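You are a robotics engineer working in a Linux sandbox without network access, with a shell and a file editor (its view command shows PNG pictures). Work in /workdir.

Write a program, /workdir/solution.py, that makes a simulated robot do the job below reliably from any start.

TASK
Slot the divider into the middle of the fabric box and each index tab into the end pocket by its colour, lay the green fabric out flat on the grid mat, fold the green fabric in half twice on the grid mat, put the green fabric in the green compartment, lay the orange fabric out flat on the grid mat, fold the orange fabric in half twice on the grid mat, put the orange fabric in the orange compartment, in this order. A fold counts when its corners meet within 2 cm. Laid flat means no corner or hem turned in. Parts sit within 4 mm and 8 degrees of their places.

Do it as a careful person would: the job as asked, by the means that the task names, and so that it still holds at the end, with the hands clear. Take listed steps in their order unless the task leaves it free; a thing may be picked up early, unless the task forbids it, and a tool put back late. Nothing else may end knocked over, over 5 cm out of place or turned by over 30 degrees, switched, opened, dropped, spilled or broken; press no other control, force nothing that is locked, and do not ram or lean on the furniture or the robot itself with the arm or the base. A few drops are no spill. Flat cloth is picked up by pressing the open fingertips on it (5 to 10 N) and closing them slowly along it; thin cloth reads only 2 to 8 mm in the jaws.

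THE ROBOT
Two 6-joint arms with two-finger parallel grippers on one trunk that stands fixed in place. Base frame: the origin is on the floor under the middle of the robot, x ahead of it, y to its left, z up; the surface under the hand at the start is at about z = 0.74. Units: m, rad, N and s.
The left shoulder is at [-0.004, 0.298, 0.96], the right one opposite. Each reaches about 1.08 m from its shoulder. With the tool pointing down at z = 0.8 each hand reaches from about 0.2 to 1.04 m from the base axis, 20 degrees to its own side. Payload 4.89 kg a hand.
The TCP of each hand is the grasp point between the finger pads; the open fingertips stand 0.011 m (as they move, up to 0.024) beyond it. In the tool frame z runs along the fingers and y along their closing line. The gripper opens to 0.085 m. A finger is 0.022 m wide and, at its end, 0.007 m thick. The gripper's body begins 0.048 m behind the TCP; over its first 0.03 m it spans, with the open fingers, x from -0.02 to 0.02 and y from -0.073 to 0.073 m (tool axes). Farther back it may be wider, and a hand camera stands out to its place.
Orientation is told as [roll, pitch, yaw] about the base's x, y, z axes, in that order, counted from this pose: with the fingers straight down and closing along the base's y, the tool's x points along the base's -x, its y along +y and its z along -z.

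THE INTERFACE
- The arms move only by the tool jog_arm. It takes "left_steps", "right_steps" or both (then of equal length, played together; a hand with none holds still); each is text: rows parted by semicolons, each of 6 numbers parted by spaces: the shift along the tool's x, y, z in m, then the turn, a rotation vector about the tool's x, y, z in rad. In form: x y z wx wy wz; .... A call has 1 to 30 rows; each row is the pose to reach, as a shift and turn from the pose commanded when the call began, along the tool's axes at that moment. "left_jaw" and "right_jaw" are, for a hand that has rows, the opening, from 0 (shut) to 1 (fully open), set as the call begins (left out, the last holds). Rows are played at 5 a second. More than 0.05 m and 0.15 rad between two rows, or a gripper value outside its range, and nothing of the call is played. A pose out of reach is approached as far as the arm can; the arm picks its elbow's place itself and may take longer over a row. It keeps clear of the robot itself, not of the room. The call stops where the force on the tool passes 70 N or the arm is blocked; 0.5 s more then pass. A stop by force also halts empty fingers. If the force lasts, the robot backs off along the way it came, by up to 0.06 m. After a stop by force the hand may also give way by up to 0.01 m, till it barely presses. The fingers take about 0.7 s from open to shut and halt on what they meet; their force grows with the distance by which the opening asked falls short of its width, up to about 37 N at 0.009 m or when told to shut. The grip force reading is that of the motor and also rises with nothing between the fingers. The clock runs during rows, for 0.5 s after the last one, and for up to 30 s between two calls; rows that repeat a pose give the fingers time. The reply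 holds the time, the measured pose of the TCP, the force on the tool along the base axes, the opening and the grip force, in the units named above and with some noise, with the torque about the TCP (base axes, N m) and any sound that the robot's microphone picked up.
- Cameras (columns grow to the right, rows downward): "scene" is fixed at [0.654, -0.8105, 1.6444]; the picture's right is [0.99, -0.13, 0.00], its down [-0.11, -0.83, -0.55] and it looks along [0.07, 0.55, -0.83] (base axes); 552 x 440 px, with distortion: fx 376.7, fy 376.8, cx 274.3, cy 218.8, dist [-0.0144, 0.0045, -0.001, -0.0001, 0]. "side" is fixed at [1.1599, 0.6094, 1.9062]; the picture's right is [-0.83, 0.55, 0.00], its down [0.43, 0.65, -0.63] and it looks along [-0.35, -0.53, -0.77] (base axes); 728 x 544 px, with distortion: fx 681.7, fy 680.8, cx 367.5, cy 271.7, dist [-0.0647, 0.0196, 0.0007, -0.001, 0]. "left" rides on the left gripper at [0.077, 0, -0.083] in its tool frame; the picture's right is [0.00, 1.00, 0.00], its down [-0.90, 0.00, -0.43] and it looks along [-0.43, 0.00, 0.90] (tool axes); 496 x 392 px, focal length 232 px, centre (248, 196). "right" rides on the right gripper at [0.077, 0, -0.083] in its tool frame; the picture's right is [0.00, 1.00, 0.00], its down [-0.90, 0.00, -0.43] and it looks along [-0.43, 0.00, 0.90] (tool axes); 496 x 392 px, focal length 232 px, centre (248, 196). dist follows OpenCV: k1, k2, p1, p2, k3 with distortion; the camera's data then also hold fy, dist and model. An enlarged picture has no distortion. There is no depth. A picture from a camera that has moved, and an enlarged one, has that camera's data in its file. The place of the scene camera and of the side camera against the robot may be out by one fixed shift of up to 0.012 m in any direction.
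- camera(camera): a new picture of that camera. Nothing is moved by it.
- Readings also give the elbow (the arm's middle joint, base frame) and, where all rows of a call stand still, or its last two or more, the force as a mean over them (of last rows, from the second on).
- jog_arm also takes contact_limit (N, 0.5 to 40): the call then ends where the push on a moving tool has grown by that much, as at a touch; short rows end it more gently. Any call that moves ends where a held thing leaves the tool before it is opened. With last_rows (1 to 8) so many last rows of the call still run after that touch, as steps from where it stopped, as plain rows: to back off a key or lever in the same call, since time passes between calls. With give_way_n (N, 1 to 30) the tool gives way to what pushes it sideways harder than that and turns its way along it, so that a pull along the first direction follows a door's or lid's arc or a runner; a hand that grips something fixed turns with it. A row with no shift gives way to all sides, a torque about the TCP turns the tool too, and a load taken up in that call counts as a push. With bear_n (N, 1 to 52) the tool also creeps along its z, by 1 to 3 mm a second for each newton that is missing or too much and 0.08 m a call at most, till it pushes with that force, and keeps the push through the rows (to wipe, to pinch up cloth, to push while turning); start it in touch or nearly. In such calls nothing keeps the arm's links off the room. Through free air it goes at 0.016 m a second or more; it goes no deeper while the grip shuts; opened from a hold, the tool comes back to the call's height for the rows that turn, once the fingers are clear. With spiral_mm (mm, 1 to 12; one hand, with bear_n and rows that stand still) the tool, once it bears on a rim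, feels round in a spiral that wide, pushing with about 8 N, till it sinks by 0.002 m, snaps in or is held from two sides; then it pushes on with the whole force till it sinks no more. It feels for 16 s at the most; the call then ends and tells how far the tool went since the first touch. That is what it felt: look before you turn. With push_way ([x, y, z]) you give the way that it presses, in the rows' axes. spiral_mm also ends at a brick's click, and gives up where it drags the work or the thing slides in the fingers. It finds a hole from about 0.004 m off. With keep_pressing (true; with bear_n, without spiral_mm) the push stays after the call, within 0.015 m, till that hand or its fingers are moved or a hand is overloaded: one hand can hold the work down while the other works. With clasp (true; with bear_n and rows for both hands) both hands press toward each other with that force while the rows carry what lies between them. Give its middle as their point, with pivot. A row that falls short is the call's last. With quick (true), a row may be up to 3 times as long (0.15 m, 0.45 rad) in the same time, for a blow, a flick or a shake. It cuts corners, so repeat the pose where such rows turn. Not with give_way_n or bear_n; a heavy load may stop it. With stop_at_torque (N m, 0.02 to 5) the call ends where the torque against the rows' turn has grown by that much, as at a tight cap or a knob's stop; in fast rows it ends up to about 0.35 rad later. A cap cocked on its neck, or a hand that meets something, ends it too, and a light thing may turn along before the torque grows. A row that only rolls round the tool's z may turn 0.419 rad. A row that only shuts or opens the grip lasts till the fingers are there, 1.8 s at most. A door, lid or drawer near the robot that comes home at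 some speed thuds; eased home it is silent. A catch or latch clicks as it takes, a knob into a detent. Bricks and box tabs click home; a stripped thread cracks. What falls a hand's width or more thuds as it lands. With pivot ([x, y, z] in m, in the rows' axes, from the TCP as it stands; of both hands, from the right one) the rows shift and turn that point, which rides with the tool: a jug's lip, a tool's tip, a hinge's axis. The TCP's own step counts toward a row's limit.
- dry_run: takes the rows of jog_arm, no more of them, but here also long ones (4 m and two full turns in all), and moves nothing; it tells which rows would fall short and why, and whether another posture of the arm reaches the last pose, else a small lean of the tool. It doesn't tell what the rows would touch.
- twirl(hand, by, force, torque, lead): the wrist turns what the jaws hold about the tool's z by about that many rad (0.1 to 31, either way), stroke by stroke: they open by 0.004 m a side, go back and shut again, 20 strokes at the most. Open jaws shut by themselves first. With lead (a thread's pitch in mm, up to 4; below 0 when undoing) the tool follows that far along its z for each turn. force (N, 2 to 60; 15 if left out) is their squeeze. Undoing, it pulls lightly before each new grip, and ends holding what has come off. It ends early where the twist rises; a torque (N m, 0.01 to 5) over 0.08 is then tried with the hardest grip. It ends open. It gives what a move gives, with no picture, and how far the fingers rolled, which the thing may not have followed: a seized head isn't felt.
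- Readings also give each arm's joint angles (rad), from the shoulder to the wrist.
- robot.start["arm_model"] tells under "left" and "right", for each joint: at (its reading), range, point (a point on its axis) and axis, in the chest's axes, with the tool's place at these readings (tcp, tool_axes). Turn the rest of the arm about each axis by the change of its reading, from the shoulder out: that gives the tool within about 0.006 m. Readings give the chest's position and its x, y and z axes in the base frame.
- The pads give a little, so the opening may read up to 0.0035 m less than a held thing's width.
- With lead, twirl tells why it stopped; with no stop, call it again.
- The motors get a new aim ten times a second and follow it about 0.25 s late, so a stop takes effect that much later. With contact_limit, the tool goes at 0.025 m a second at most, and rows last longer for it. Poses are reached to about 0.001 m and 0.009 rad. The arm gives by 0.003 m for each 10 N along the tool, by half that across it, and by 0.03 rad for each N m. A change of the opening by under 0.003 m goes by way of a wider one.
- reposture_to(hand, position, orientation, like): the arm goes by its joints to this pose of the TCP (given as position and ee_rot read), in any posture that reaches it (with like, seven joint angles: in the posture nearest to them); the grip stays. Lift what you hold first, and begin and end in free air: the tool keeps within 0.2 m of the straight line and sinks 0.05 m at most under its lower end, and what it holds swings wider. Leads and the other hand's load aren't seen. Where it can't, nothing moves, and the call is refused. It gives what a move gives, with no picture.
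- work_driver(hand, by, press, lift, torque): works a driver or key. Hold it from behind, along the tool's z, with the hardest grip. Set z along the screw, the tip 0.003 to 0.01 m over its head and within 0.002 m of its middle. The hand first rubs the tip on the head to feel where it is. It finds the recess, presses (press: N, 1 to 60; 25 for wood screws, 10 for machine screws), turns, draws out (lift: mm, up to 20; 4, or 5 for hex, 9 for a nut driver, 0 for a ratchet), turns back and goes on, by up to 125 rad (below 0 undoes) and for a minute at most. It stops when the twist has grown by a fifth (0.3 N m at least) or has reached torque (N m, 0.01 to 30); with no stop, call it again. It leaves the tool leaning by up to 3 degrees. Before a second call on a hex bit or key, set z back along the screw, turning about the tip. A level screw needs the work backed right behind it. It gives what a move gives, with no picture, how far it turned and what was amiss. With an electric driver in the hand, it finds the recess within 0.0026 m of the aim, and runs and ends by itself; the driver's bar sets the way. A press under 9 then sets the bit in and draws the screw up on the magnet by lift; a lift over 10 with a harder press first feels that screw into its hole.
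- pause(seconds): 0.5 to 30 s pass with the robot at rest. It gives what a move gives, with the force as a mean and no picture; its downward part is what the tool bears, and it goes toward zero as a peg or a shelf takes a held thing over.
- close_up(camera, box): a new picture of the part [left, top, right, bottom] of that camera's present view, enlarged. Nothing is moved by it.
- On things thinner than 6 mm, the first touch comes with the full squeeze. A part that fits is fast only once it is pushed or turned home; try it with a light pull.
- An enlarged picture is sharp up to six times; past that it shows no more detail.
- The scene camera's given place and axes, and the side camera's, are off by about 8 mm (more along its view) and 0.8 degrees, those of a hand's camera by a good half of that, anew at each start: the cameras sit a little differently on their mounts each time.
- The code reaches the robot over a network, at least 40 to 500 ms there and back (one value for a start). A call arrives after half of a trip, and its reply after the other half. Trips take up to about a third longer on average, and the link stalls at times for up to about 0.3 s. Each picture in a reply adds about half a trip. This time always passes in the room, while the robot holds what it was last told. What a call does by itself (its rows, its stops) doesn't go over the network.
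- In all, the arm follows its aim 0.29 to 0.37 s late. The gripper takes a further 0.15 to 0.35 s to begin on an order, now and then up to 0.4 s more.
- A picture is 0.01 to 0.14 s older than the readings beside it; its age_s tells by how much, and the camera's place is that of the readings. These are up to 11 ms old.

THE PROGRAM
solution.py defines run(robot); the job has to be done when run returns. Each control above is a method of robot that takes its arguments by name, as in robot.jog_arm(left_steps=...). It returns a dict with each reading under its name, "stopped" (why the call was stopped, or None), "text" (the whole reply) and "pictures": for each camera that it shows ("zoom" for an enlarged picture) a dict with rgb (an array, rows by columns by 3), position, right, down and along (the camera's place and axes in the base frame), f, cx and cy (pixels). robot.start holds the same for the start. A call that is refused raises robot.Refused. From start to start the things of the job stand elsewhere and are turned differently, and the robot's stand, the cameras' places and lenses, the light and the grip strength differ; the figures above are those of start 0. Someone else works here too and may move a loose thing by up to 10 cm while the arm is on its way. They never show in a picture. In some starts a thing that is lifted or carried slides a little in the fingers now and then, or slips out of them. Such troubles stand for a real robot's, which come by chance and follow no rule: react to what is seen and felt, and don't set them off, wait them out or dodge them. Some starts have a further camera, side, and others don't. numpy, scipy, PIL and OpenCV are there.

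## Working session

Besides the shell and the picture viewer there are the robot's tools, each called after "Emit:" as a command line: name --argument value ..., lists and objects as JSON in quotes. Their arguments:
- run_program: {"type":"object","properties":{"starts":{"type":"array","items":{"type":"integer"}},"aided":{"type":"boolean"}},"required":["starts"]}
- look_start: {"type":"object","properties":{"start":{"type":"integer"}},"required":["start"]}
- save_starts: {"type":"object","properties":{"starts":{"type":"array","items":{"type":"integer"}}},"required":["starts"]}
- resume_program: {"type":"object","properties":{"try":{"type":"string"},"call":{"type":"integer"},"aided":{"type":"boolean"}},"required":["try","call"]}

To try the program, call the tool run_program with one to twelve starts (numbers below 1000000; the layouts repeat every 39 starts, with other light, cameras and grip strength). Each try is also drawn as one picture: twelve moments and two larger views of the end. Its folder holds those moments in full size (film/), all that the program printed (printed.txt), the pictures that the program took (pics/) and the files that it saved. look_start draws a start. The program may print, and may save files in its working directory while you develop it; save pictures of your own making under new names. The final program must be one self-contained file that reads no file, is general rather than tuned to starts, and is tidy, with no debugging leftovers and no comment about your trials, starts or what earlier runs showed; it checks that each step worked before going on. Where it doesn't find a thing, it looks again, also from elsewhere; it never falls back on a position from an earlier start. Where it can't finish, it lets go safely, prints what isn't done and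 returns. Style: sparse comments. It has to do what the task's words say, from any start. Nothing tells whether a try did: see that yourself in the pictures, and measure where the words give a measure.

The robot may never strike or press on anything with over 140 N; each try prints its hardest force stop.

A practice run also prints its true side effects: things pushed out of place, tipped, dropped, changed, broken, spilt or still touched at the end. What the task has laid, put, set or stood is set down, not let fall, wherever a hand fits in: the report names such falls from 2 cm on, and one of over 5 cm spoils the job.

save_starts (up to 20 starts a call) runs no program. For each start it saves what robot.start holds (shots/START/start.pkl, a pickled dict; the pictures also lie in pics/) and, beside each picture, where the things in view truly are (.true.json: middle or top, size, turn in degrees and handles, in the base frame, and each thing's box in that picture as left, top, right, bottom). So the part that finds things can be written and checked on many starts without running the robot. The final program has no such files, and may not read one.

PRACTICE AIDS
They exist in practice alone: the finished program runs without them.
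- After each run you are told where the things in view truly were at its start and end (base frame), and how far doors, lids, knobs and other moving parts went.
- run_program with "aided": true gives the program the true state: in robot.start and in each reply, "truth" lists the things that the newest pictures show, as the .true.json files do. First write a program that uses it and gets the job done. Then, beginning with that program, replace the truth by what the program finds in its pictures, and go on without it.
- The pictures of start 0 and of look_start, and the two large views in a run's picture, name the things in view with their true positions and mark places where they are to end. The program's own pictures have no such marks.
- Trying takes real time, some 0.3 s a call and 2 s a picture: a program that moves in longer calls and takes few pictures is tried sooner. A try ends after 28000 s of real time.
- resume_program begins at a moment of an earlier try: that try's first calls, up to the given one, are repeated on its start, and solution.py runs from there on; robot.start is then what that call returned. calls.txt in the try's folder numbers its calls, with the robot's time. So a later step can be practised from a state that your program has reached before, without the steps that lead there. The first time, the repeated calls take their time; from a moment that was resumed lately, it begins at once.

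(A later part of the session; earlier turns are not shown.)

```bash
cd /workdir && sed -n 284,298p src/40_fabric.py; cat src/00_core.py
```

```text
        poses = {hand: self.body.pose(hand) for hand in self.held}
        self.body.sweep({hand: [(p - 0.06 * R[:, 2], R)] for hand, (p, R) in poses.items()}, 0.15)
        self.left_at, self.held = [self.tip(hand) for hand in self.held], {}

    def set_down(self):
        """Lays whatever is still held on the mat and opens the fingers."""
        body = self.body
        empty = [hand for hand in self.held if not HOLDING < body.width(hand) < 0.02]
        self.left_at = [self.tip(hand) for hand in self.held] or self.left_at
        self.held = {hand: grip for hand, grip in self.held.items() if hand not in empty}
        if empty:
            body.sweep({hand: [raised(body.pose(hand), 0.05)] for hand in empty}, jaws={hand: PLEAT for hand in empty})
        if not self.held:
            return
        with contextlib.suppress(Trouble):
"""Fits the divider and index tabs into the fabric box, then spreads, folds and stows both fabrics."""
import collections
import contextlib
import copy
import itertools

import cv2
import numpy as np
from scipy import ndimage
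from scipy.optimize import least_squares
from scipy.spatial.transform import Rotation

HANDS = ('left', 'right')
UP = np.array([0.0, 0.0, 1.0])
TOOL_DOWN = np.diag([-1.0, 1.0, -1.0])
FULL_OPEN = 0.085
FINGERTIP = 0.0245


class Trouble(Exception):
    """A step that did not work."""


# ---------------------------------------------------------------- geometry

def unit(v):
    v = np.asarray(v, float)
    return v / max(np.linalg.norm(v), 1e-12)


def norm(v):
    return float(np.linalg.norm(v))


def turn(v):
    return cv2.Rodrigues(np.array(v, float))[0]


def rotvec(R):
    return Rotation.from_matrix(R).as_rotvec()


def heading(angle):
    return np.array([np.cos(angle), np.sin(angle), 0.0])


def bearing(v):
    return float(np.arctan2(v[1], v[0]))


def wrap(angle, period=2 * np.pi):
    return (angle + period / 2) % period - period / 2


def at_height(p, z):
    return np.array([p[0], p[1], z])


def level(v):
    return unit(at_height(v, 0.0))


def tool_frame(fingers, closing):
    z = unit(fingers)
    y = unit(np.asarray(closing, float) - z * np.dot(closing, z))
    return np.column_stack([np.cross(y, z), y, z])


def leaning(closing, lean=0.0):
    """Fingers down and closing along a level line, leant about it away from the camera's side."""
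    return tool_frame(-UP, closing) @ turn([0.0, -lean, 0.0])


def flipped(R):
    return R @ np.diag([-1.0, -1.0, 1.0])


def raised(pose, by):
    return pose[0] + by * UP, pose[1]


def other(hand):
    return HANDS[hand == 'left']


def eased(n):
    s = np.arange(1, n + 1) / n
    return s * s * (3 - 2 * s)


class Arm:
    """Kinematics of one arm, from the model in the start's readings."""
    JOINTS = [0, 1, 3, 4, 5, 6]
    LINKS = [0.075, 0.075, 0.065, 0.058, 0.05]
    HAND = np.array([[0, 0, 0.008, 0.016], [0, -0.028, -0.028, 0.018], [0, 0.028, -0.028, 0.018], [0, -0.048, -0.06, 0.023],
                     [0, 0.048, -0.06, 0.023], [0, 0, -0.085, 0.043], [0.077, 0, -0.088, 0.028], [-0.042, 0, -0.075, 0.024]])

    def __init__(self, model, chest, axes):
        axes = np.array(axes, float)
        self.at = np.array(model['at'])[self.JOINTS]
        self.limits = np.array(model['range'])[self.JOINTS]
        self.points = np.array(model['point'])[self.JOINTS] @ axes + chest
        self.axes = np.array([unit(a) for a in np.array(model['axis'])[self.JOINTS] @ axes])
        self.tcp = np.array(model['tcp']) @ axes + chest
        self.R = (np.array(model['tool_axes']) @ axes).T
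        self.base = self.points[0]
        self.hand_length = np.dot(self.tcp - self.points[4], self.R[:, 2])
        self.wrist = self.tcp - self.hand_length * self.R[:, 2]
        self.normal = self.axes[1]
        self.in_plane = UP + 1j * np.cross(self.normal, UP)
        self.senses = np.sign(np.r_[self.axes[0] @ UP, self.axes[1:4] @ self.normal, 1, 1])
        self.wrist_side = np.sign(np.cross(self.R[:, 2], self.normal) @ self.axes[4])
        self.sixth_by_fifth = np.cross(self.axes[4], self.axes[5])

    def forward(self, q):
        R, t, points, axes = np.eye(3), np.zeros(3), [], []
        for point, axis, change in zip(self.points, self.axes, q - self.at):
            points.append(R @ point + t)
            axes.append(R @ axis)
            Q = cv2.Rodrigues(axes[-1] * change)[0]
            R, t = Q @ R, Q @ (t - points[-1]) + points[-1]
        return R @ self.tcp + t, R @ self.R, np.array(points), np.array(axes)

    def solve(self, p, R, spare=0.1, any_roll=False):
        """Joint angles for a pose in the arm's first posture, or None if a joint would be near its end."""
        wrist = p - self.hand_length * R[:, 2] - self.base
        offset = (self.wrist - self.base) @ self.normal / np.hypot(*wrist[:2])
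        swing = bearing(wrist) + np.arccos(np.clip(offset, -1, 1)) - bearing(self.normal)
        back = turn(-swing * UP)
        pitch = np.angle(-1j * self.wrist_side * (back @ R[:, 2] @ self.in_plane) / (self.axes[4] @ self.in_plane))
        shoulder, upper, fore = np.diff(self.points[:4], axis=0) @ self.in_plane
        target = back @ wrist @ self.in_plane - shoulder + (self.points[3] - self.wrist) @ self.in_plane * np.exp(1j * pitch)
        cosine = (abs(target) ** 2 - abs(upper) ** 2 - abs(fore) ** 2) / abs(2 * upper * fore)
        if abs(cosine) > 1:
            return None
        elbow = np.copysign(np.arccos(cosine), np.angle(fore / upper)) - np.angle(fore / upper)
        lift = np.angle(target / (upper + fore * np.exp(1j * elbow)))
        rest = turn(-pitch * self.normal) @ back @ R @ self.R.T
        fifth, sixth = rest @ self.axes[5], self.axes[4] @ rest
        changes = [swing, lift, elbow, pitch - lift - elbow, np.arctan2(fifth @ self.sixth_by_fifth, fifth @ self.axes[5]),
                   np.arctan2(sixth @ self.sixth_by_fifth, sixth @ self.axes[4])]
        middle = self.limits.mean(1)
        q = middle + wrap(self.at + self.senses * changes - middle)
        room = self.limits[:, 1] - middle - np.abs(q - middle)
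        return q if room[:5 if any_roll else 6].min() > spare and room[2] > 2 * spare else None

    def outward(self, p):
        return level(p - self.base)

    def balls(self, p, R):
        """The forearm, wrist and hand at a pose as rows of centre and radius; None if out of reach."""
        q = self.solve(p, R)
        if q is None:
            return None
        joints = np.column_stack([np.vstack([self.forward(q)[2][2:5], p - np.outer([self.hand_length, 0.13], R[:, 2])]), self.LINKS])
        links = [np.linspace(a, b, 2 + int(norm(b - a) / 0.04)) for a, b in zip(joints, joints[1:])]
        return np.vstack(links + [np.column_stack([p + self.HAND[:, :3] @ R.T, self.HAND[:, 3]])])


# ---------------------------------------------------------------- motion

class Body:
    """The robot's readings and moves, in the base frame."""

    def __init__(self, robot):
        self.robot = robot
        self.now = start = robot.start
        self.jaws = {hand: FULL_OPEN for hand in HANDS}
        self.arms = {h: Arm(start['arm_model'][h], start['chest position'], start['chest axes']) for h in HANDS}

    def pose(self, hand):
        R = Rotation.from_euler('xyz', self.now[hand + '_ee_rot']).as_matrix() @ TOOL_DOWN
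        return np.array(self.now[hand + '_position']), R

    def width(self, hand):
        return self.now[hand + '_gripper_width']

    def force(self, hand):
        return np.array(self.now[hand + '_wrist_force'])

    def rows(self, hand, path):
        """Poses as the text of a jog, with no step longer than a row may be."""
        p0, R0 = p, R = self.pose(hand)
        rows = []
        for q, Q in path:
            shift, swing = q - p, rotvec(R.T @ Q)
            p, R = p + shift / max(norm(shift) / 0.049, 1), R @ turn(swing / max(norm(swing) / 0.148, 1))
            rows.append(' '.join('%.5f' % v for v in np.r_[R0.T @ (p - p0), rotvec(R0.T @ R)]))
        return ';'.join(rows)

    def play(self, paths, jaws=None, **options):
        """Plays a list of poses for each hand; returns why it was stopped, if it was."""
        first, length = 0, max(len(path) for path in paths.values())
        paths = {hand: path + path[-1:] * (length - len(path)) for hand, path in paths.items()}
        while first < length:
            for hand, path in paths.items():
                options[hand + '_steps'] = self.rows(hand, path[first:first + 30])
                if jaws and hand in jaws:
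                    self.jaws[hand] = jaws[hand]
                    options[hand + '_jaw'] = float(np.clip(jaws[hand] / FULL_OPEN, 0, 1))
            try:
                self.now = self.robot.jog_arm(**options)
            except self.robot.Refused as refusal:
                raise Trouble(str(refusal)) from refusal
            stopped = self.now['stopped']
            if stopped and 'left the tool' in stopped and all(self.jaws[hand] for hand in paths):
                first += max(1, int(np.argmin([sum(norm(path[i][0] - self.pose(hand)[0]) for hand, path in paths.items())
                                               for i in range(first, min(first + 30, length))])))
            elif stopped:
                return stopped
            else:
                first += 30
        return None

    def leg(self, hand, start, goal):
        """A straight line between poses, as a function of 0..1; a large turn goes the wrist's way."""
        (p0, R0), (p, R), arm = start, goal, self.arms[hand]
        w = rotvec(R0.T @ R)
        first, last = (arm.solve(p0, R0, spare=-0.1), arm.solve(p, R)) if norm(w) > 0.5 else (None, None)
        if first is None or last is None:
            return lambda s: (p0 + s * (p - p0), R0 @ turn(s * w))
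        return lambda s: (p0 + s * (p - p0), arm.forward(first + s * (last - first))[1])

    def sweep(self, routes, speed=0.22, jaws=None, ease=False, **options):
        """Takes each hand through its list of poses, in step with the other."""
        legs, lengths = [], []
        here = {hand: self.pose(hand) for hand in routes}
        for i in range(max(len(route) for route in routes.values())):
            goals = {hand: route[min(i, len(route) - 1)] for hand, route in routes.items()}
            legs.append({hand: self.leg(hand, here[hand], goals[hand]) for hand in routes})
            here, rows = goals, 0.01
            for leg in legs[-1].values():
                poses = [leg(s) for s in np.linspace(0, 1, 7)]
                for (p, R), (q, Q) in zip(poses, poses[1:]):
                    rows = max(rows, 6 * norm(q - p) / (0.2 * speed), 6 * norm(rotvec(R.T @ Q)) / 0.135)
            lengths.append(rows if ease else np.ceil(rows))
        ends = np.r_[0, np.cumsum(lengths)]
        times = ends[-1] * eased(int(np.ceil(1.5 * ends[-1]))) if ease else np.arange(1, ends[-1] + 1)
        index = np.clip(np.searchsorted(ends, times) - 1, 0, len(legs) - 1)
        paths = {hand: [legs[i][hand]((t - ends[i]) / lengths[i]) for i, t in zip(index, times)] for hand in routes}
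        return self.play(paths, jaws, **options)

    def move(self, hand, p, R=None, speed=0.22, jaw=None, **options):
        goal = np.asarray(p, float), self.pose(hand)[1] if R is None else R
        return self.sweep({hand: [goal]}, speed, None if jaw is None else {hand: jaw}, **options)

    def travel(self, goals, jaws=None):
        """Takes the hands through free air, by the way that best keeps the arms apart."""
        here = {hand: self.pose(hand) for hand in HANDS}
        there = {**here, **goals}
        apart = lambda poses: {h: (p + 0.04 * UP - 0.09 * self.arms[h].outward(p), R) if h in goals else (p, R)
                               for h, (p, R) in poses.items()}
        enough, best = min(0.04, self.room(here) - 0.003, self.room(there) - 0.003), (-np.inf, None)
        for way in ([there], [apart(here), there], [apart(there), there], [apart(here), apart(there), there]):
            legs = [{hand: self.leg(hand, a[hand], b[hand]) for hand in HANDS} for a, b in zip([here] + way, way)]
            room = min(self.room({hand: leg[hand](s) for hand in HANDS}) for leg in legs for s in (0.2, 0.4, 0.6, 0.8))
            best = max(best, (room, way), key=lambda option: option[0])
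            if room >= enough:
                break
        stopped = self.sweep({hand: [poses[hand] for poses in best[1]] for hand in goals}, jaws=jaws)
        if stopped or not all(self.is_at(hand, *goal) for hand, goal in goals.items()):
            raise Trouble(stopped or 'an arm fell short')

    def is_at(self, hand, p, R):
        q, Q = self.pose(hand)
        return norm(q - p) < 0.012 and norm(rotvec(R.T @ Q)) < 0.06

    def stay(self, hands, rows=3, jaw=None, **options):
        jaws = None if jaw is None else {h: jaw for h in hands}
        return self.play({h: [self.pose(h)] * rows for h in hands}, jaws, **options)

    def settle(self, hand, p, R):
        """Makes up for what a longer move has missed."""
        for _ in range(3):
            q, Q = self.pose(hand)
            if norm(q - p) < 0.0004 and norm(rotvec(R.T @ Q)) < 0.003:
                return
            self.move(hand, p, R, 0.06)

    def in_reach(self, hand, p, R):
        """The pose leant outward no more than the reach asks."""
        arm = self.arms[hand]
        for lean in np.arange(0.0, 0.8, 0.05):
            Q = turn(lean * np.cross(arm.outward(p), UP)) @ R
            if arm.solve(p + 0.008 * arm.outward(p), Q) is not None:
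                return p, Q
        return p, R

    def room(self, poses):
        """The gap between the arms with both hands at these poses; negative if one is out of reach."""
        left, right = (self.arms[hand].balls(*poses[hand]) for hand in HANDS)
        if left is None or right is None:
            return -1.0
        return float((np.linalg.norm(left[:, None, :3] - right[:, :3], axis=2) - left[:, 3:] - right[:, 3]).min())
```

```bash
cd /workdir && cat src/30_cloth.py src/35_cell.py src/50_job.py src/dev.py
```

```text
# ---------------------------------------------------------------- seeing the fabrics

SIDE = 0.245
DEPTH = 0.032
MARGIN = 0.02
EDGE = 0.011
Faults = collections.namedtuple('Faults', 'short long ragged ear curl peak')
SMOOTH = Faults(0.015, 0.018, 0.011, 0.0062, 0.010, 0.012)
FLAT = Faults(0.02, 0.018, 0.012, 0.0076, 0.011, 0.013)


def dyed(view, colour):
    red, blue, bright = view.tones()
    if colour == 'green':
        return (red < -0.13) & (blue < -0.06) & (bright > 12)
    return (red > 0.22) & (blue < -0.08) & (blue > -1.55 * red) & (bright > 12)


def cloth_mask(view, colour, near, allowed=True):
    """The fabric's pixels: its dyed squares or stripes, and the pale threads among them."""
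    mm = view.scale(near) / 1000
    core = morph(dyed(view, colour) & allowed, cv2.MORPH_OPEN, 0.6 * mm)
    fringe = morph(core, cv2.MORPH_DILATE, 5.5 * mm)
    bluish = view.tones()[1] > 0.11
    around = [cv2.GaussianBlur((m & ~fringe).astype(np.float32), (0, 0), 4 * mm) for m in (bluish, ~bluish)]
    mask = morph(core, cv2.MORPH_CLOSE, 6 * mm) | (fringe & (around[0] > 4 * around[1]))
    return morph(mask & ~bluish, cv2.MORPH_CLOSE, 1.2 * mm)


def fit_line(points):
    """A point on the line through most of the points, and its direction in their order."""
    x, y, px, py = cv2.fitLine(points[:, :2].astype(np.float32) * 1000, cv2.DIST_HUBER, 1.0, 0.01, 0.01).ravel()
    along = np.array([x, y, 0.0])
    return np.array([px / 1000, py / 1000, points[0, 2]]), along * np.sign(along @ (points[-1] - points[0]))


def crossing(first, second):
    (p, a), (q, b) = first, second
    return p + a * np.cross(q - p, b)[2] / np.cross(a, b)[2]


class Corner:
    """Where two hems meet, or would meet if the tip were not turned in."""

    def __init__(self, tip, inward, index, missing=0.0, merit=0.0):
        self.tip, self.inward, self.index, self.missing, self.merit = tip, inward, index, missing, merit

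    def side(self, sense):
        """The direction of the hem that leaves the corner in this sense round the outline."""
        return turn(-sense * np.pi / 4 * UP) @ self.inward


Spot = collections.namedtuple('Spot', 'point closing bulk index merit corner')
Flaw = collections.namedtuple('Flaw', 'size foot outward astride rim gap')


class Cloth:
    """A fabric as it lies in one picture: its outline, hems and corners."""

    def __init__(self, view, colour, near, half=0.27, free=None):
        self.chart = chart = Chart(near, (half, half), 0.001)
        mask = chart.draw(view, cloth_mask(view, colour, near)) > 0.5
        patches = blobs(mask if free is None else mask & free(chart.points), 400)
        if not patches:
            raise Trouble('the %s fabric is not in view' % colour)
        self.mask = ndimage.binary_fill_holes(patches[0])
        self.area = self.mask.sum() * chart.step ** 2
        self.middle = chart.points[self.mask].mean(0)
        edge = outline(self.mask)[::-1]
        run = np.r_[0, np.cumsum(np.linalg.norm(np.diff(edge, axis=0), axis=1))]
        edge = np.column_stack([np.interp(np.arange(run[-1]), run, c) for c in edge.T])
        self.edge = chart.place(ndimage.gaussian_filter1d(edge, 1.0, axis=0, mode='wrap'))
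        self.seen = view.inside(view.project(self.edge), 3) & (np.abs(self.edge - near).max(1) < half - 0.004)
        self.read_weave(view)
        self.corners = self.find_corners()

    def read_weave(self, view):
        """Marks the stretches of the outline that run with the pattern, as hems do and most folds do not."""
        ink = self.chart.draw(view, np.log(view.rgb[..., 2] + 4.0))
        self.ink = ink = cv2.GaussianBlur(ink, (0, 0), 1.0) - cv2.GaussianBlur(ink, (0, 0), 6.0)
        slope = (cv2.Sobel(ink, -1, 1, 0) + 1j * cv2.Sobel(ink, -1, 0, 1)) * morph(self.mask, cv2.MORPH_ERODE, 3)
        weave = np.abs(slope) ** 2 * np.exp(4j * np.angle(slope))
        cells = self.chart.cell(self.edge)
        local = sum(k * sample(cv2.GaussianBlur(part, (0, 0), 6), cells) for k, part in ((1, weave.real), (1j, weave.imag)))
        along = np.roll(self.edge, -7, 0) - np.roll(self.edge, 7, 0)
        slant = np.abs(wrap(np.arctan2(along[:, 1], along[:, 0]) - np.angle(local) / 4, np.pi / 2))
        self.hem = (slant < 0.25) & self.seen
        self.grain = np.angle(weave.sum()) / 4

    def evenness(self, tip, first, second):
        """How much of the pattern inside a corner is explained by threads along its two hems."""
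        steps = np.arange(0.0, 0.032, 0.001)
        patch = sample(self.ink, self.chart.cell(tip + steps[:, None, None] * first + steps[:, None] * second))
        return float((patch.mean(0).var() + patch.mean(1).var()) / (patch.var() + 1e-6))

    def stretch(self, first, last):
        return np.arange(first, last) % len(self.edge)

    def find_corners(self):
        along = np.roll(self.edge, -8, 0) - np.roll(self.edge, 8, 0)
        before, after = np.roll(along, 22, 0), np.roll(along, -22, 0)
        self.bend = bend = np.arctan2(np.cross(before, after)[:, 2], (before * after).sum(1))
        found = []
        for i in np.flatnonzero((bend > 0.7) & self.seen)[::3]:
            for gap, length in ((4, 24), (6, 44), (16, 40), (28, 40)):
                sides = self.stretch(i - gap - length, i - gap), self.stretch(i + gap, i + gap + length)
                hem = min(self.hem[side].mean() for side in sides)
                if hem < 0.6:
                    continue
                lines = [fit_line(self.edge[side]) for side in sides]
                if np.cross(lines[0][1], lines[1][1])[2] < 0.92:
                    continue
                tip, inward = crossing(*lines), unit(lines[1][1] - lines[0][1])
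                ragged = max(np.abs(np.cross(self.edge[side] - p, a)[:, 2]).mean() for side, (p, a) in zip(sides, lines))
                missing = max(((self.edge[self.stretch(i - gap, i + gap)] - tip) @ inward).min(), 0.0)
                even = self.evenness(tip + inward * (0.01 + missing), -lines[0][1], lines[1][1])
                merit = hem * np.sqrt(even) * min(1.0, 0.6 + length / 100) - 150 * ragged - 10 * missing
                found.append(Corner(tip, inward, i, missing, merit))
        corners = []
        for corner in sorted(found, key=lambda c: -c.merit):
            if corner.merit > 0.1 and all(norm(corner.tip - c.tip) > 0.04 for c in corners):
                corners.append(corner)
        return corners

    def spot(self, index):
        """A point of the outline, with the directions along it and into the cloth."""
        point, along = fit_line(self.edge[self.stretch(index - 14, index + 15)])
        return point, along, np.cross(UP, along)

    def add_relief(self, views, mat):
        """Measures how high the fabric stands over the mat."""
        low, high = self.edge.min(0), self.edge.max(0)
        self.map = Chart(at_height((low + high) / 2, mat.p[2]), (high - low)[:2] / 2 + 0.03, 0.0012)
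        height, cost = relief(views, self.map, np.arange(-0.006, 0.0301, 0.0012))
        cloth = sample(morph(self.mask, cv2.MORPH_DILATE, 12), self.chart.cell(self.map.points), 0)
        bare = ~cloth & (np.abs(mat.local(self.map.points)[..., :2]) < MAT / 2 - 0.008).all(-1) & (np.abs(height) < 0.004)
        terms = (self.map.points - self.middle) * [1, 1, 0] + UP
        if bare.sum() > 2000:
            known = terms[bare][::20]
            plane = least_squares(lambda x: np.r_[known @ x - height[bare][::20], 0.3 * x[:2]], np.zeros(3), loss='cauchy', f_scale=0.0004).x
            height -= terms @ plane
        self.height = np.where(cost < 0.3, height, 0.03)

    def under(self, point, closing):
        """The share of the fingertips that would be on the cloth at a pinch, and how high the cloth is there."""
        patch = point + np.linspace(-0.024, 0.024, 13)[:, None, None] * closing + np.linspace(-0.012, 0.012, 7)[:, None] * np.cross(UP, closing)
        on = sample(self.mask, self.chart.cell(patch), 0)
        heights = sample(self.height, self.map.cell(patch))[on]
        return min(on[:2].mean(), on[-2:].mean()), np.median(heights) if on.any() else 0.0

    def spots(self):
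        """Places to pinch; the best take a single layer at a true corner, the next best at a hem or a pointed tip."""
        found = []
        for corner, sense in itertools.product(self.corners, (1, -1)):
            point = corner.tip + corner.side(sense) * (MARGIN + 1.4 * corner.missing) + corner.side(-sense) * DEPTH
            found.append((0.7, Spot(point, corner.side(-sense), corner.inward, corner.index, 0.5 + 0.5 * corner.merit, True)))
        sharpness = np.linalg.norm(np.roll(self.edge, 35, 0) + np.roll(self.edge, -35, 0) - 2 * self.edge, axis=1) / 0.07
        for i in np.flatnonzero((sharpness > 0.72) & (sharpness == ndimage.maximum_filter1d(sharpness, 60, mode='wrap')) & self.seen):
            inward = unit(self.edge[self.stretch(i - 35, i + 36)].mean(0) - self.edge[i])
            if sample(self.mask, self.chart.cell(self.edge[i] + 0.02 * inward[None]), 0)[0]:
                found.append((0.2, Spot(self.edge[i] + 0.028 * inward, inward, inward, i, 0.7, True)))
                found.append((0.0, Spot(self.edge[i] + 0.018 * inward, np.cross(UP, inward), inward, i, 0.65, True)))
        for i in range(0, len(self.edge), 12):
            point, along, inward = self.spot(i)
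            near = self.stretch(i - 20, i + 21)
            straight = np.abs((self.edge[near] - point) @ inward).max() < 0.004
            merit = 0.25 + 0.35 * self.hem[near].mean() * straight
            if self.seen[near].all():
                found.append((0.7, Spot(point + DEPTH * inward, inward, inward, i, merit, False)))
                if straight:
                    found.append((0.7, Spot(point + EDGE * inward, along, inward, i, merit - 0.1, False)))
        spots = []
        for least, spot in found:
            cover, height = self.under(spot.point, spot.closing)
            if cover >= least:
                spots.append(spot._replace(merit=spot.merit * np.interp(height, [0.003, 0.005, 0.009, 0.02], [1, 0.85, 0.55, 0.25])))
        return spots

    def share_hem(self, first, second):
        """Whether one straight hem runs between two spots."""
        count = len(self.edge)
        start, end = min((first.index, second.index), (second.index, first.index), key=lambda ends: (ends[1] - ends[0]) % count)
        length = (end - start) % count
        return 60 < length < 1100 * norm(self.edge[end] - self.edge[start]) and self.hem[self.stretch(start, start + length)].mean() > 0.55

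    def quad(self):
        """The corners of the four straight sides that fit the outline, and how far it strays from them."""
        points = cv2.boxPoints(cv2.minAreaRect(self.edge[:, :2].astype(np.float32)))
        points = np.column_stack([points, np.full(4, self.edge[0, 2])])
        lines = []
        for a, b in zip(points, np.roll(points, -1, 0)):
            off = np.abs(np.cross(self.edge - a, unit(b - a))[:, 2])
            share = (self.edge - a) @ (b - a) / norm(b - a) ** 2
            side = self.edge[(off < 0.035) & (np.abs(share - 0.5) < 0.4)]
            lines.append(fit_line(side if len(side) > 20 else np.array([a, b])))
        points = np.array([crossing(a, b) for a, b in zip(lines, lines[1:] + lines[:1])])
        stray = np.min([np.abs(np.cross(self.edge - p, along)[:, 2]) for p, along in lines], axis=0).max()
        return points, max(stray, np.linalg.norm(self.edge[:, None] - points, axis=2).min(0).max() - 0.003)

    def peak(self):
        """How high the cloth stands at the most, specks aside."""
        inside = sample(morph(self.mask, cv2.MORPH_ERODE, 4), self.chart.cell(self.map.points), 0)
        return np.percentile(self.height[inside], 99.5)

    def tip(self, corner):
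        """How much of a corner is missing, going by the hems next to it, and how high it stands."""
        gaps = np.linalg.norm(self.edge - corner, axis=1)
        i = int(gaps.argmin())
        lines = [fit_line(self.edge[self.stretch(i + a, i + b)]) for a, b in ((-55, -16), (16, 55))]
        ear = np.linalg.norm(self.edge[self.stretch(i - 16, i + 17)] - crossing(*lines), axis=1).min()
        inside = sample(morph(self.mask, cv2.MORPH_ERODE, 2), self.chart.cell(self.map.points), 0)
        heights = self.height[inside & (np.linalg.norm(self.map.points - self.edge[i], axis=2) < 0.025)]
        return np.clip(ear, gaps[i] - 0.008, gaps[i] + 0.009), np.percentile(heights, 90) if len(heights) else 0.0

    def flaws(self):
        """Ridges and turned-in places near the rim, worst first, each with its inner foot and the way out."""
        corners, found = self.quad()[0], []
        depths, middle = np.arange(0.0, 0.13, 0.002), corners.mean(0)
        for a, b in zip(corners, np.roll(corners, -1, 0)):
            along, out = unit(b - a), np.cross(unit(b - a), UP)
            stations = [(a + along * s, out * np.sign(out @ (a - middle))) for s in np.linspace(0.02, norm(b - a) - 0.02, 7)]
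            for k, (point, outward) in enumerate([(a, unit(a - middle))] + stations):
                strip = point - depths[:, None, None] * outward + np.linspace(-0.008, 0.008, 5)[:, None] * np.cross(UP, outward)
                on = sample(self.mask, self.chart.cell(strip), 0)
                heights = (sample(self.height, self.map.cell(strip)) * on).mean(1)
                gap = int(on[:, 2].argmax())
                top = int(heights[:38].argmax())
                first = min(max(top + 4, 2 * gap + 2), 45)
                rough = np.array([heights[i:i + 8].max() for i in range(first, 52)])
                foot = first + int((np.maximum(rough, 0.004) + 0.0001 * np.arange(len(rough))).argmin())
                size = (heights[top] - 1.5 * max(rough[foot - first] - 0.003, 0)) * (1.0 if k in (1, 7) else 0.8)
                missing = depths[gap] if k else self.tip(a)[0]
                size += (0.7 if k else 2.0) * max(missing - 0.004, 0)
                rims = [i for i in range(gap + 1, top - 5) if heights[i:i + 4].max() < 0.0045 and on[i:i + 4].all() and foot - i < 28 and heights[top] > 0.006]
                if on[foot:foot + 8].all():
                    found.append(Flaw(size, point - depths[foot] * outward, outward, depths[foot - rims[-1] - 4] if rims else 0.0, point, missing))
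        return sorted(found, key=lambda flaw: -flaw.size)

    def is_square(self):
        short, long, stray = self.misfit(SIDE, SIDE)
        return self.area > 0.046 and short < 0.065 and long < 0.03 and stray < 0.05

    def misfit(self, length, width):
        """How much the shortest side lacks and the longest has in excess, against a rectangle, and how ragged they are."""
        points, stray = self.quad()
        sides = np.linalg.norm(points - np.roll(points, 1, 0), axis=1)
        excess = sides - np.tile([length, width] if sides[::2].sum() > sides[1::2].sum() else [width, length], 2)
        return -excess.min(), excess.max(), stray

    def faults(self):
        return Faults(*self.misfit(SIDE, SIDE), *np.max([self.tip(corner) for corner in self.quad()[0]], axis=0), self.peak())

    def roughness(self, limits=SMOOTH):
        """By how much the outline and the relief exceed those of a flat square."""
        return np.maximum(np.subtract(self.faults(), limits), 0).sum()

    def is_flat(self, limits):
        return self.seen.all() and self.is_square() and self.roughness(limits) == 0

    def is_folded(self, length, width):
        short, long, stray = self.misfit(length, width)
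        return self.seen.all() and short < 0.018 and long < 0.016 and stray < 0.016


class Contents:
    """A fabric in a compartment of its own colour, told from the floor by its pale threads."""

    def __init__(self, view, colour, floor):
        chart = Chart(floor.p + 0.008 * UP, (0.082, 0.086), 0.001, bearing(floor.R[:, 0]))
        red, blue, _ = view.tones()
        dye = chart.draw(view, -red if colour == 'green' else red)
        pale = (np.abs(dye) < 0.2) & (chart.draw(view, np.abs(blue)) < 0.19) & (cv2.morphologyEx(dye, cv2.MORPH_BLACKHAT, disc(5)) > 0.1)
        patches = blobs(morph(np.pad(morph(pale, cv2.MORPH_OPEN, 1), 20), cv2.MORPH_CLOSE, 10)[20:-20, 20:-20], 1500)
        self.middle, self.sides, self.fill = None, np.zeros(2), 0.0
        if patches:
            mask = ndimage.binary_fill_holes(patches[0])
            self.middle = chart.points[mask].mean(0)
            self.sides = np.sort(cv2.minAreaRect(outline(mask).astype(np.float32))[1]) * chart.step
            self.fill = mask.sum() * chart.step ** 2 / self.sides.prod()

    def is_neat(self):
        return self.sides[0] > 0.1 and self.sides[1] < 0.138 and self.fill > 0.8


# ---------------------------------------------------------------- the table

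class Cell:
    """The robot, and what it has seen on the table."""

    def __init__(self, robot):
        self.body = Body(robot)
        self.eyes = Eyes(self.body)
        self.chance = np.random.default_rng(0)
        self.mat = self.box = self.brink = None
        self.parts, self.racks = {}, {}

    def park(self, hand):
        return at_height(self.body.arms[hand].base + [0.44, -0.3 if hand == 'left' else -0.08, 0], TABLE_GUESS + 0.31), TOOL_DOWN

    def viewpoint(self, hand, target, swing, tilt, distance, roll=0.0):
        """The pose from which a hand's camera looks outward and down at a target."""
        ahead = turn(swing * UP) @ self.body.arms[hand].outward(target)
        return self.eyes.aimed(hand, target, ahead * np.sin(tilt) - UP * np.cos(tilt), distance, turn(roll * UP) @ np.cross(UP, ahead))

    def view_of(self, target, swing, tilt, distance, roll=0.0, size=None):
        """A picture of a target by the right hand, from as near the given direction as it can get."""
        for less, more in ((1.0, 0.0), (0.7, 0.1), (0.4, 0.2), (0.0, 0.3), (0.0, 0.6)):
            poses = {'right': self.viewpoint('right', target, swing * less, min(tilt + more, 1.1), distance, roll * less), 'left': self.park('left')}
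            if self.body.room(poses) > 0.03:
                self.body.travel(poses, dict.fromkeys(HANDS, FULL_OPEN))
                return self.eyes.look('right', size and [target], size)
        raise Trouble('a place is out of sight')

    def touch(self, point):
        """The height of the table at a point, by feel."""
        body, (p, R) = self.body, (at_height(point, TABLE_GUESS + FINGERTIP), leaning(np.cross(UP, self.body.arms['right'].outward(point))))
        body.travel({'right': (p + 0.07 * UP, R)}, {'right': 0.02})
        body.move('right', p + 0.012 * UP, R, 0.12)
        for _ in range(4):
            body.stay(['right'], 7, bear_n=6)
            if body.force('right')[2] > 4:
                height = body.pose('right')[0][2] - FINGERTIP
                body.move('right', p + 0.07 * UP, R)
                return height
        raise Trouble('the table was not felt')

    def find_mat(self):
        """Finds the mat, and by it the colour casts of the cameras and the seat of the right one."""
        eyes, mat = self.eyes, spot_mat(self.eyes.first.values())
        for y in (0.0, -0.3, 0.2, None):
            if mat:
                break
            if y is None:
                raise Trouble('the mat was not found')
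            mat = spot_mat([self.view_of(np.array([0.7, y, TABLE_GUESS]), 0.0, 0.3, 0.5)] + [eyes.look(camera) for camera in eyes.fixed])
        table = self.touch(mat.p)
        note('table %.4f' % table)
        views = [self.view_of(mat.p, 0.0, 0.09, 0.42)]
        mat = spot_mat(views) or mat
        mat.p[2] = table
        eyes.white['right'] = views[0].white = table_white(views[0], mat)
        eyes.white['left'] = table_white(eyes.look('left'), mat)
        if any(eyes.white[hand] is None for hand in HANDS):
            raise Trouble('the table round the mat was not seen')
        views += [self.view_of(mat.p, *way) for way in ((1.05, 0.26, 0.33, -2.45), (-1.2, 0.26, 0.36, 2.6), (0.0, 0.44, 0.34, 2.6))]
        self.mat, eyes.seats['right'] = calibrate(views, mat)
        self.brink = table_edge(views, self.mat)
        note('mat', self.mat.p, np.degrees(bearing(self.mat.R[:, 0])), eyes.seats['right'], self.brink, eyes.white)

    def overview(self, attempt=0):
        """Two wide views of the table; further attempts look farther round the mat."""
        u, v = ((0.06, -0.03), (0.1, -0.25), (0.08, 0.2), (-0.1, -0.1))[attempt % 4]
        return [self.view_of(self.mat.place([u, v, 0]), swing, 0.5, 0.5) for swing in (0.6, -0.6)]

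    def scene(self, but=None, hands=False):
        """The solid things, each as a shape and a frame."""
        things = [(BOX, self.box)] if self.box and but != 'box' else []
        things += [(PARTS[name], frame) for name, frame in self.parts.items() if name != but]
        return things + [(hand_shape(self.body.width(hand)), Frame(*self.body.pose(hand))) for hand in HANDS if hands]

    def obstacles(self, but=None):
        return self.scene(but) + [(RACKS[name], frame) for name, frame in self.racks.items()]

    def spot_box(self, views):
        """Looks for the box in these views, first where it last was; what is in it moves along."""
        found, best = None, 0.4
        for frame in ([self.box] if self.box else []) + spot_box(views, self.mat.p[2]):
            frame, share = fit(views, BOX, frame, (0.02, 0.001, 0.003, 0.05), (0.02, 0.01, 0.005, 0.0025, 0.0015), self.scene('box'))
            note('box', frame.p, np.degrees(bearing(frame.R[:, 0])).round(1), '%.2f' % share)
            if share > best:
                found, best = frame, share
            if best > 0.68:
                break
        if found:
            self.move_box(found)
        return bool(found)

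    def move_box(self, frame):
        for name, part in self.parts.items():
            if self.box and (np.abs(self.box.local(part.p)) < BOX.high + 0.002).all():
                self.parts[name] = frame.holding(self.box.relative(part))
        self.box = frame

    def find_box(self, views=()):
        if not self.spot_box(views) and not any(self.spot_box(self.overview(attempt)) for attempt in (2, 0, 1)):
            raise Trouble('the box was not found')

    def find_heap(self, colour):
        """Roughly where a fabric lies."""
        chart = Chart(self.mat.p + 0.01 * UP, (0.4, 0.65), 0.004, bearing(self.mat.R[:, 0]))
        for attempt in (1, 0, 3):
            for view in self.overview(attempt):
                mask = (chart.draw(view, dyed(view, colour)) > 0.4) & self.free(chart.points)
                for blob in blobs(morph(morph(mask, cv2.MORPH_CLOSE, 3), cv2.MORPH_OPEN, 4), 250):
                    if 0.2 < mask[blob].mean() < 0.97:
                        return chart.points[blob].mean(0)
        raise Trouble('the %s fabric was not found' % colour)

    def free(self, points):
        """Where a fabric may lie: on the mat's side of the box, and off the rack."""
        free = self.box.local(points)[..., 1] * np.sign(self.box.local(self.mat.p)[1]) > BOX.high[1] + 0.003
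        for name, frame in self.racks.items():
            free &= (np.abs(frame.local(points)[..., :2]) > RACKS[name].high[:2]).any(-1)
        return free

    def clear(self, p, R, opening=0.034, but=None):
        """Whether a hand at this pose keeps off the solid things, and with all but its fingers off the table."""
        fingers = [[0, k * (opening / 2 + out), z, r] for k in (1, -1) for out, z, r in ((0.012, -0.03, 0.018), (0.002, -0.006, 0.011), (0.002, 0.009, 0.011))]
        balls = np.vstack([Arm.HAND[1:], [0, 0, -0.15, 0.05], fingers])
        centres, radii = p + balls[:, :3] @ R.T, balls[:, 3]
        if (centres[:-6, 2] - radii[:-6]).min() < self.mat.p[2] + 0.004:
            return False
        return all((shape.distance(frame.local(centres)) > radii + 0.002).all() for shape, frame in self.obstacles(but))


# ---------------------------------------------------------------- the job

def run(robot):
    cell = Cell(robot)
    fitter, fabrics = Fitter(cell), []
    left = ['slot in the %s' % NAMES[name] for name in PARTS] + ['spread, fold and stow the %s fabric' % colour for colour in COMPARTMENTS]
    try:
        cell.find_mat()
        for name in PARTS:
            fitter.slot(name)
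            left.pop(0)
        for colour in COMPARTMENTS:
            fabrics.append(Fabric(cell, colour))
            fabrics[-1].put_away()
            left.pop(0)
    except Exception as trouble:
        note('GAVE UP', traceback.format_exc())
        print('Stopped: %s. Not done: %s.' % (trouble, '; '.join(left)))
    for worker in [fitter] + fabrics:
        with contextlib.suppress(Trouble):
            worker.set_down()
    with contextlib.suppress(Trouble):
        cell.body.travel({hand: cell.park(hand) for hand in HANDS}, dict.fromkeys(HANDS, FULL_OPEN))
    if not left:
        print('All done.')

import os, pickle, time, sys, traceback
START=int(os.getcwd().split('start')[-1].split('_')[0]) if 'start' in os.getcwd() else 0
np.set_printoptions(precision=4,suppress=True,linewidth=200)
LOG=[]; T0=time.time(); BODY=[]
def note(*a):
    with open('notes.txt','a') as f: print('[%d %.0f #%d]'%(BODY[0].robot._n if BODY else 0,BODY[0].now['time'] if BODY else 0,len(LOG)),*a,file=f)
_init=Body.__init__
TRUTH=[None]
class Spy:
    def __init__(s,r): s.r=r
    def __getattr__(s,k):
        f=getattr(s.r,k)
        if k not in('camera','close_up'): return f
        def g(**a):
            x=f(**a); TRUTH[0]=x.get('truth'); return x
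        return g
def init(s,r): _init(s,Spy(r)); BODY[:]=[s]
Body.__init__=init
_look=Eyes.look
def look(self,camera,points=None,margin=0.02,tag=''):
    v=_look(self,camera,points,margin); d=dict(v.__dict__); d['known']={}; d['rgb']=cv2.imencode('.jpg',v.rgb,[cv2.IMWRITE_JPEG_QUALITY,92])[1]; f=sys._getframe(1)
    if f.f_code.co_name=='look_down': tag='slant' if np.any(f.f_locals['slant']) else 'survey'
    while f.f_code.co_name in('view_of','<listcomp>','look_down'): f=f.f_back
    LOG.append(dict(truth=TRUTH[0],tag=tag or f.f_code.co_name,cam=camera,view=d,colour=getattr(f.f_locals.get('self'),'colour',None),name=f.f_locals.get('name'),read={k:x for k,x in self.body.now.items() if k not in('pictures','text')}))
    v.index=len(LOG)-1
    return v
Eyes.look=look
_fit=fit
def fit(views,shape,frame,spread,reaches,others=()):
    r=_fit(views,shape,frame,spread,reaches,others); nm=lambda s:([k for k in PARTS if PARTS[k] is s]+['box']*(s is BOX)+[s.bounds])[0]
    if views and hasattr(views[-1],'index'): LOG[views[-1].index].setdefault('fits',[]).append(dict(views=[(v.index,v.p,v.R) for v in views],shape=nm(shape),guess=frame.pose,spread=spread,reaches=reaches,others=[(nm(s),f.pose) for s,f in others],got=r[0].pose,share=r[1]))
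    return r
def savelog(): pickle.dump(LOG,open('log.pkl','wb'))
def thing(tr,name):
    for t in tr or []:
        if t['name']==name: return t
def mark(x,key='grips'):
    for e in LOG[::-1]:
        if e['tag']=='survey': e[key]=x; break
_play=Body.play
def play(self,paths,jaws=None,**o):
    r=_play(self,paths,jaws,**o)
    for h,pa in paths.items():
        p,R=self.pose(h); dp=norm(p-pa[-1][0]); dr=norm(rotvec(R.T@pa[-1][1]))
        if 'contact_limit' not in o and (r or ((dp>0.008 or dr>0.04) and 'bear_n' not in o)): note('OFF',h,'%.4f %.3f'%(dp,dr),r)
    return r
Body.play=play

CAP=[1e9]
class TimeUp(Exception): pass
def gaps(colour,folds):
    t=thing(TRUTH[0],colour+' fabric')
    if not t or 'corners' not in t: return None
    c=np.array(t['corners']); D=np.linalg.norm(c[:,None]-c,axis=2)*1000
    if folds==0: return np.array([D[i,(i+1)%4] for i in range(4)]+[D[0,2],D[1,3],(t['top_z']-.74)*1000]).round()
    if folds==1: return np.array(min([D[0,1],D[2,3]],[D[1,2],D[3,0]],key=sum)).round()
    return np.array([D.max(),D[0,1],D[2,3],D[1,2],D[3,0]]).round()
def report(f,c,folds):
    g=gaps(f.colour,folds)
    if folds==3:
        t=thing(TRUTH[0],f.colour+' fabric'); LOG[-1]['floor']=f.floor().pose
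        note('STOWED',f.colour,g,t and ((f.floor().local(t['centre'])*1000).round(),(f.floor().local(t['corners']).mean(0)*1000).round(),t['top_z']),(c.sides*1000).round(),'%.2f'%c.fill,c.is_neat())
    elif folds: note('FOLD%d'%folds,f.colour,g,(np.r_[c.misfit(*FOLDED[folds]),c.peak()]*1000).round(),c.is_folded(*FOLDED[folds]))
    else: note('cloth %.4f'%c.area,*(((np.array(c.faults())*1000).round(),'FLAT'*bool(f.is_flat(c))) if c.area>.045 else ()))
    mark(folds,'folds')
    if folds==0 and not f.is_flat(c) and f.body.now['time']>CAP[0]: raise TimeUp()
def truly(f,name,frame):
    t=thing(TRUTH[0],NAMES[name])
    return t and ('err',(1000*(frame.place(PARTS[name].middle)-t['centre'])).round(),t['tilt'])
```

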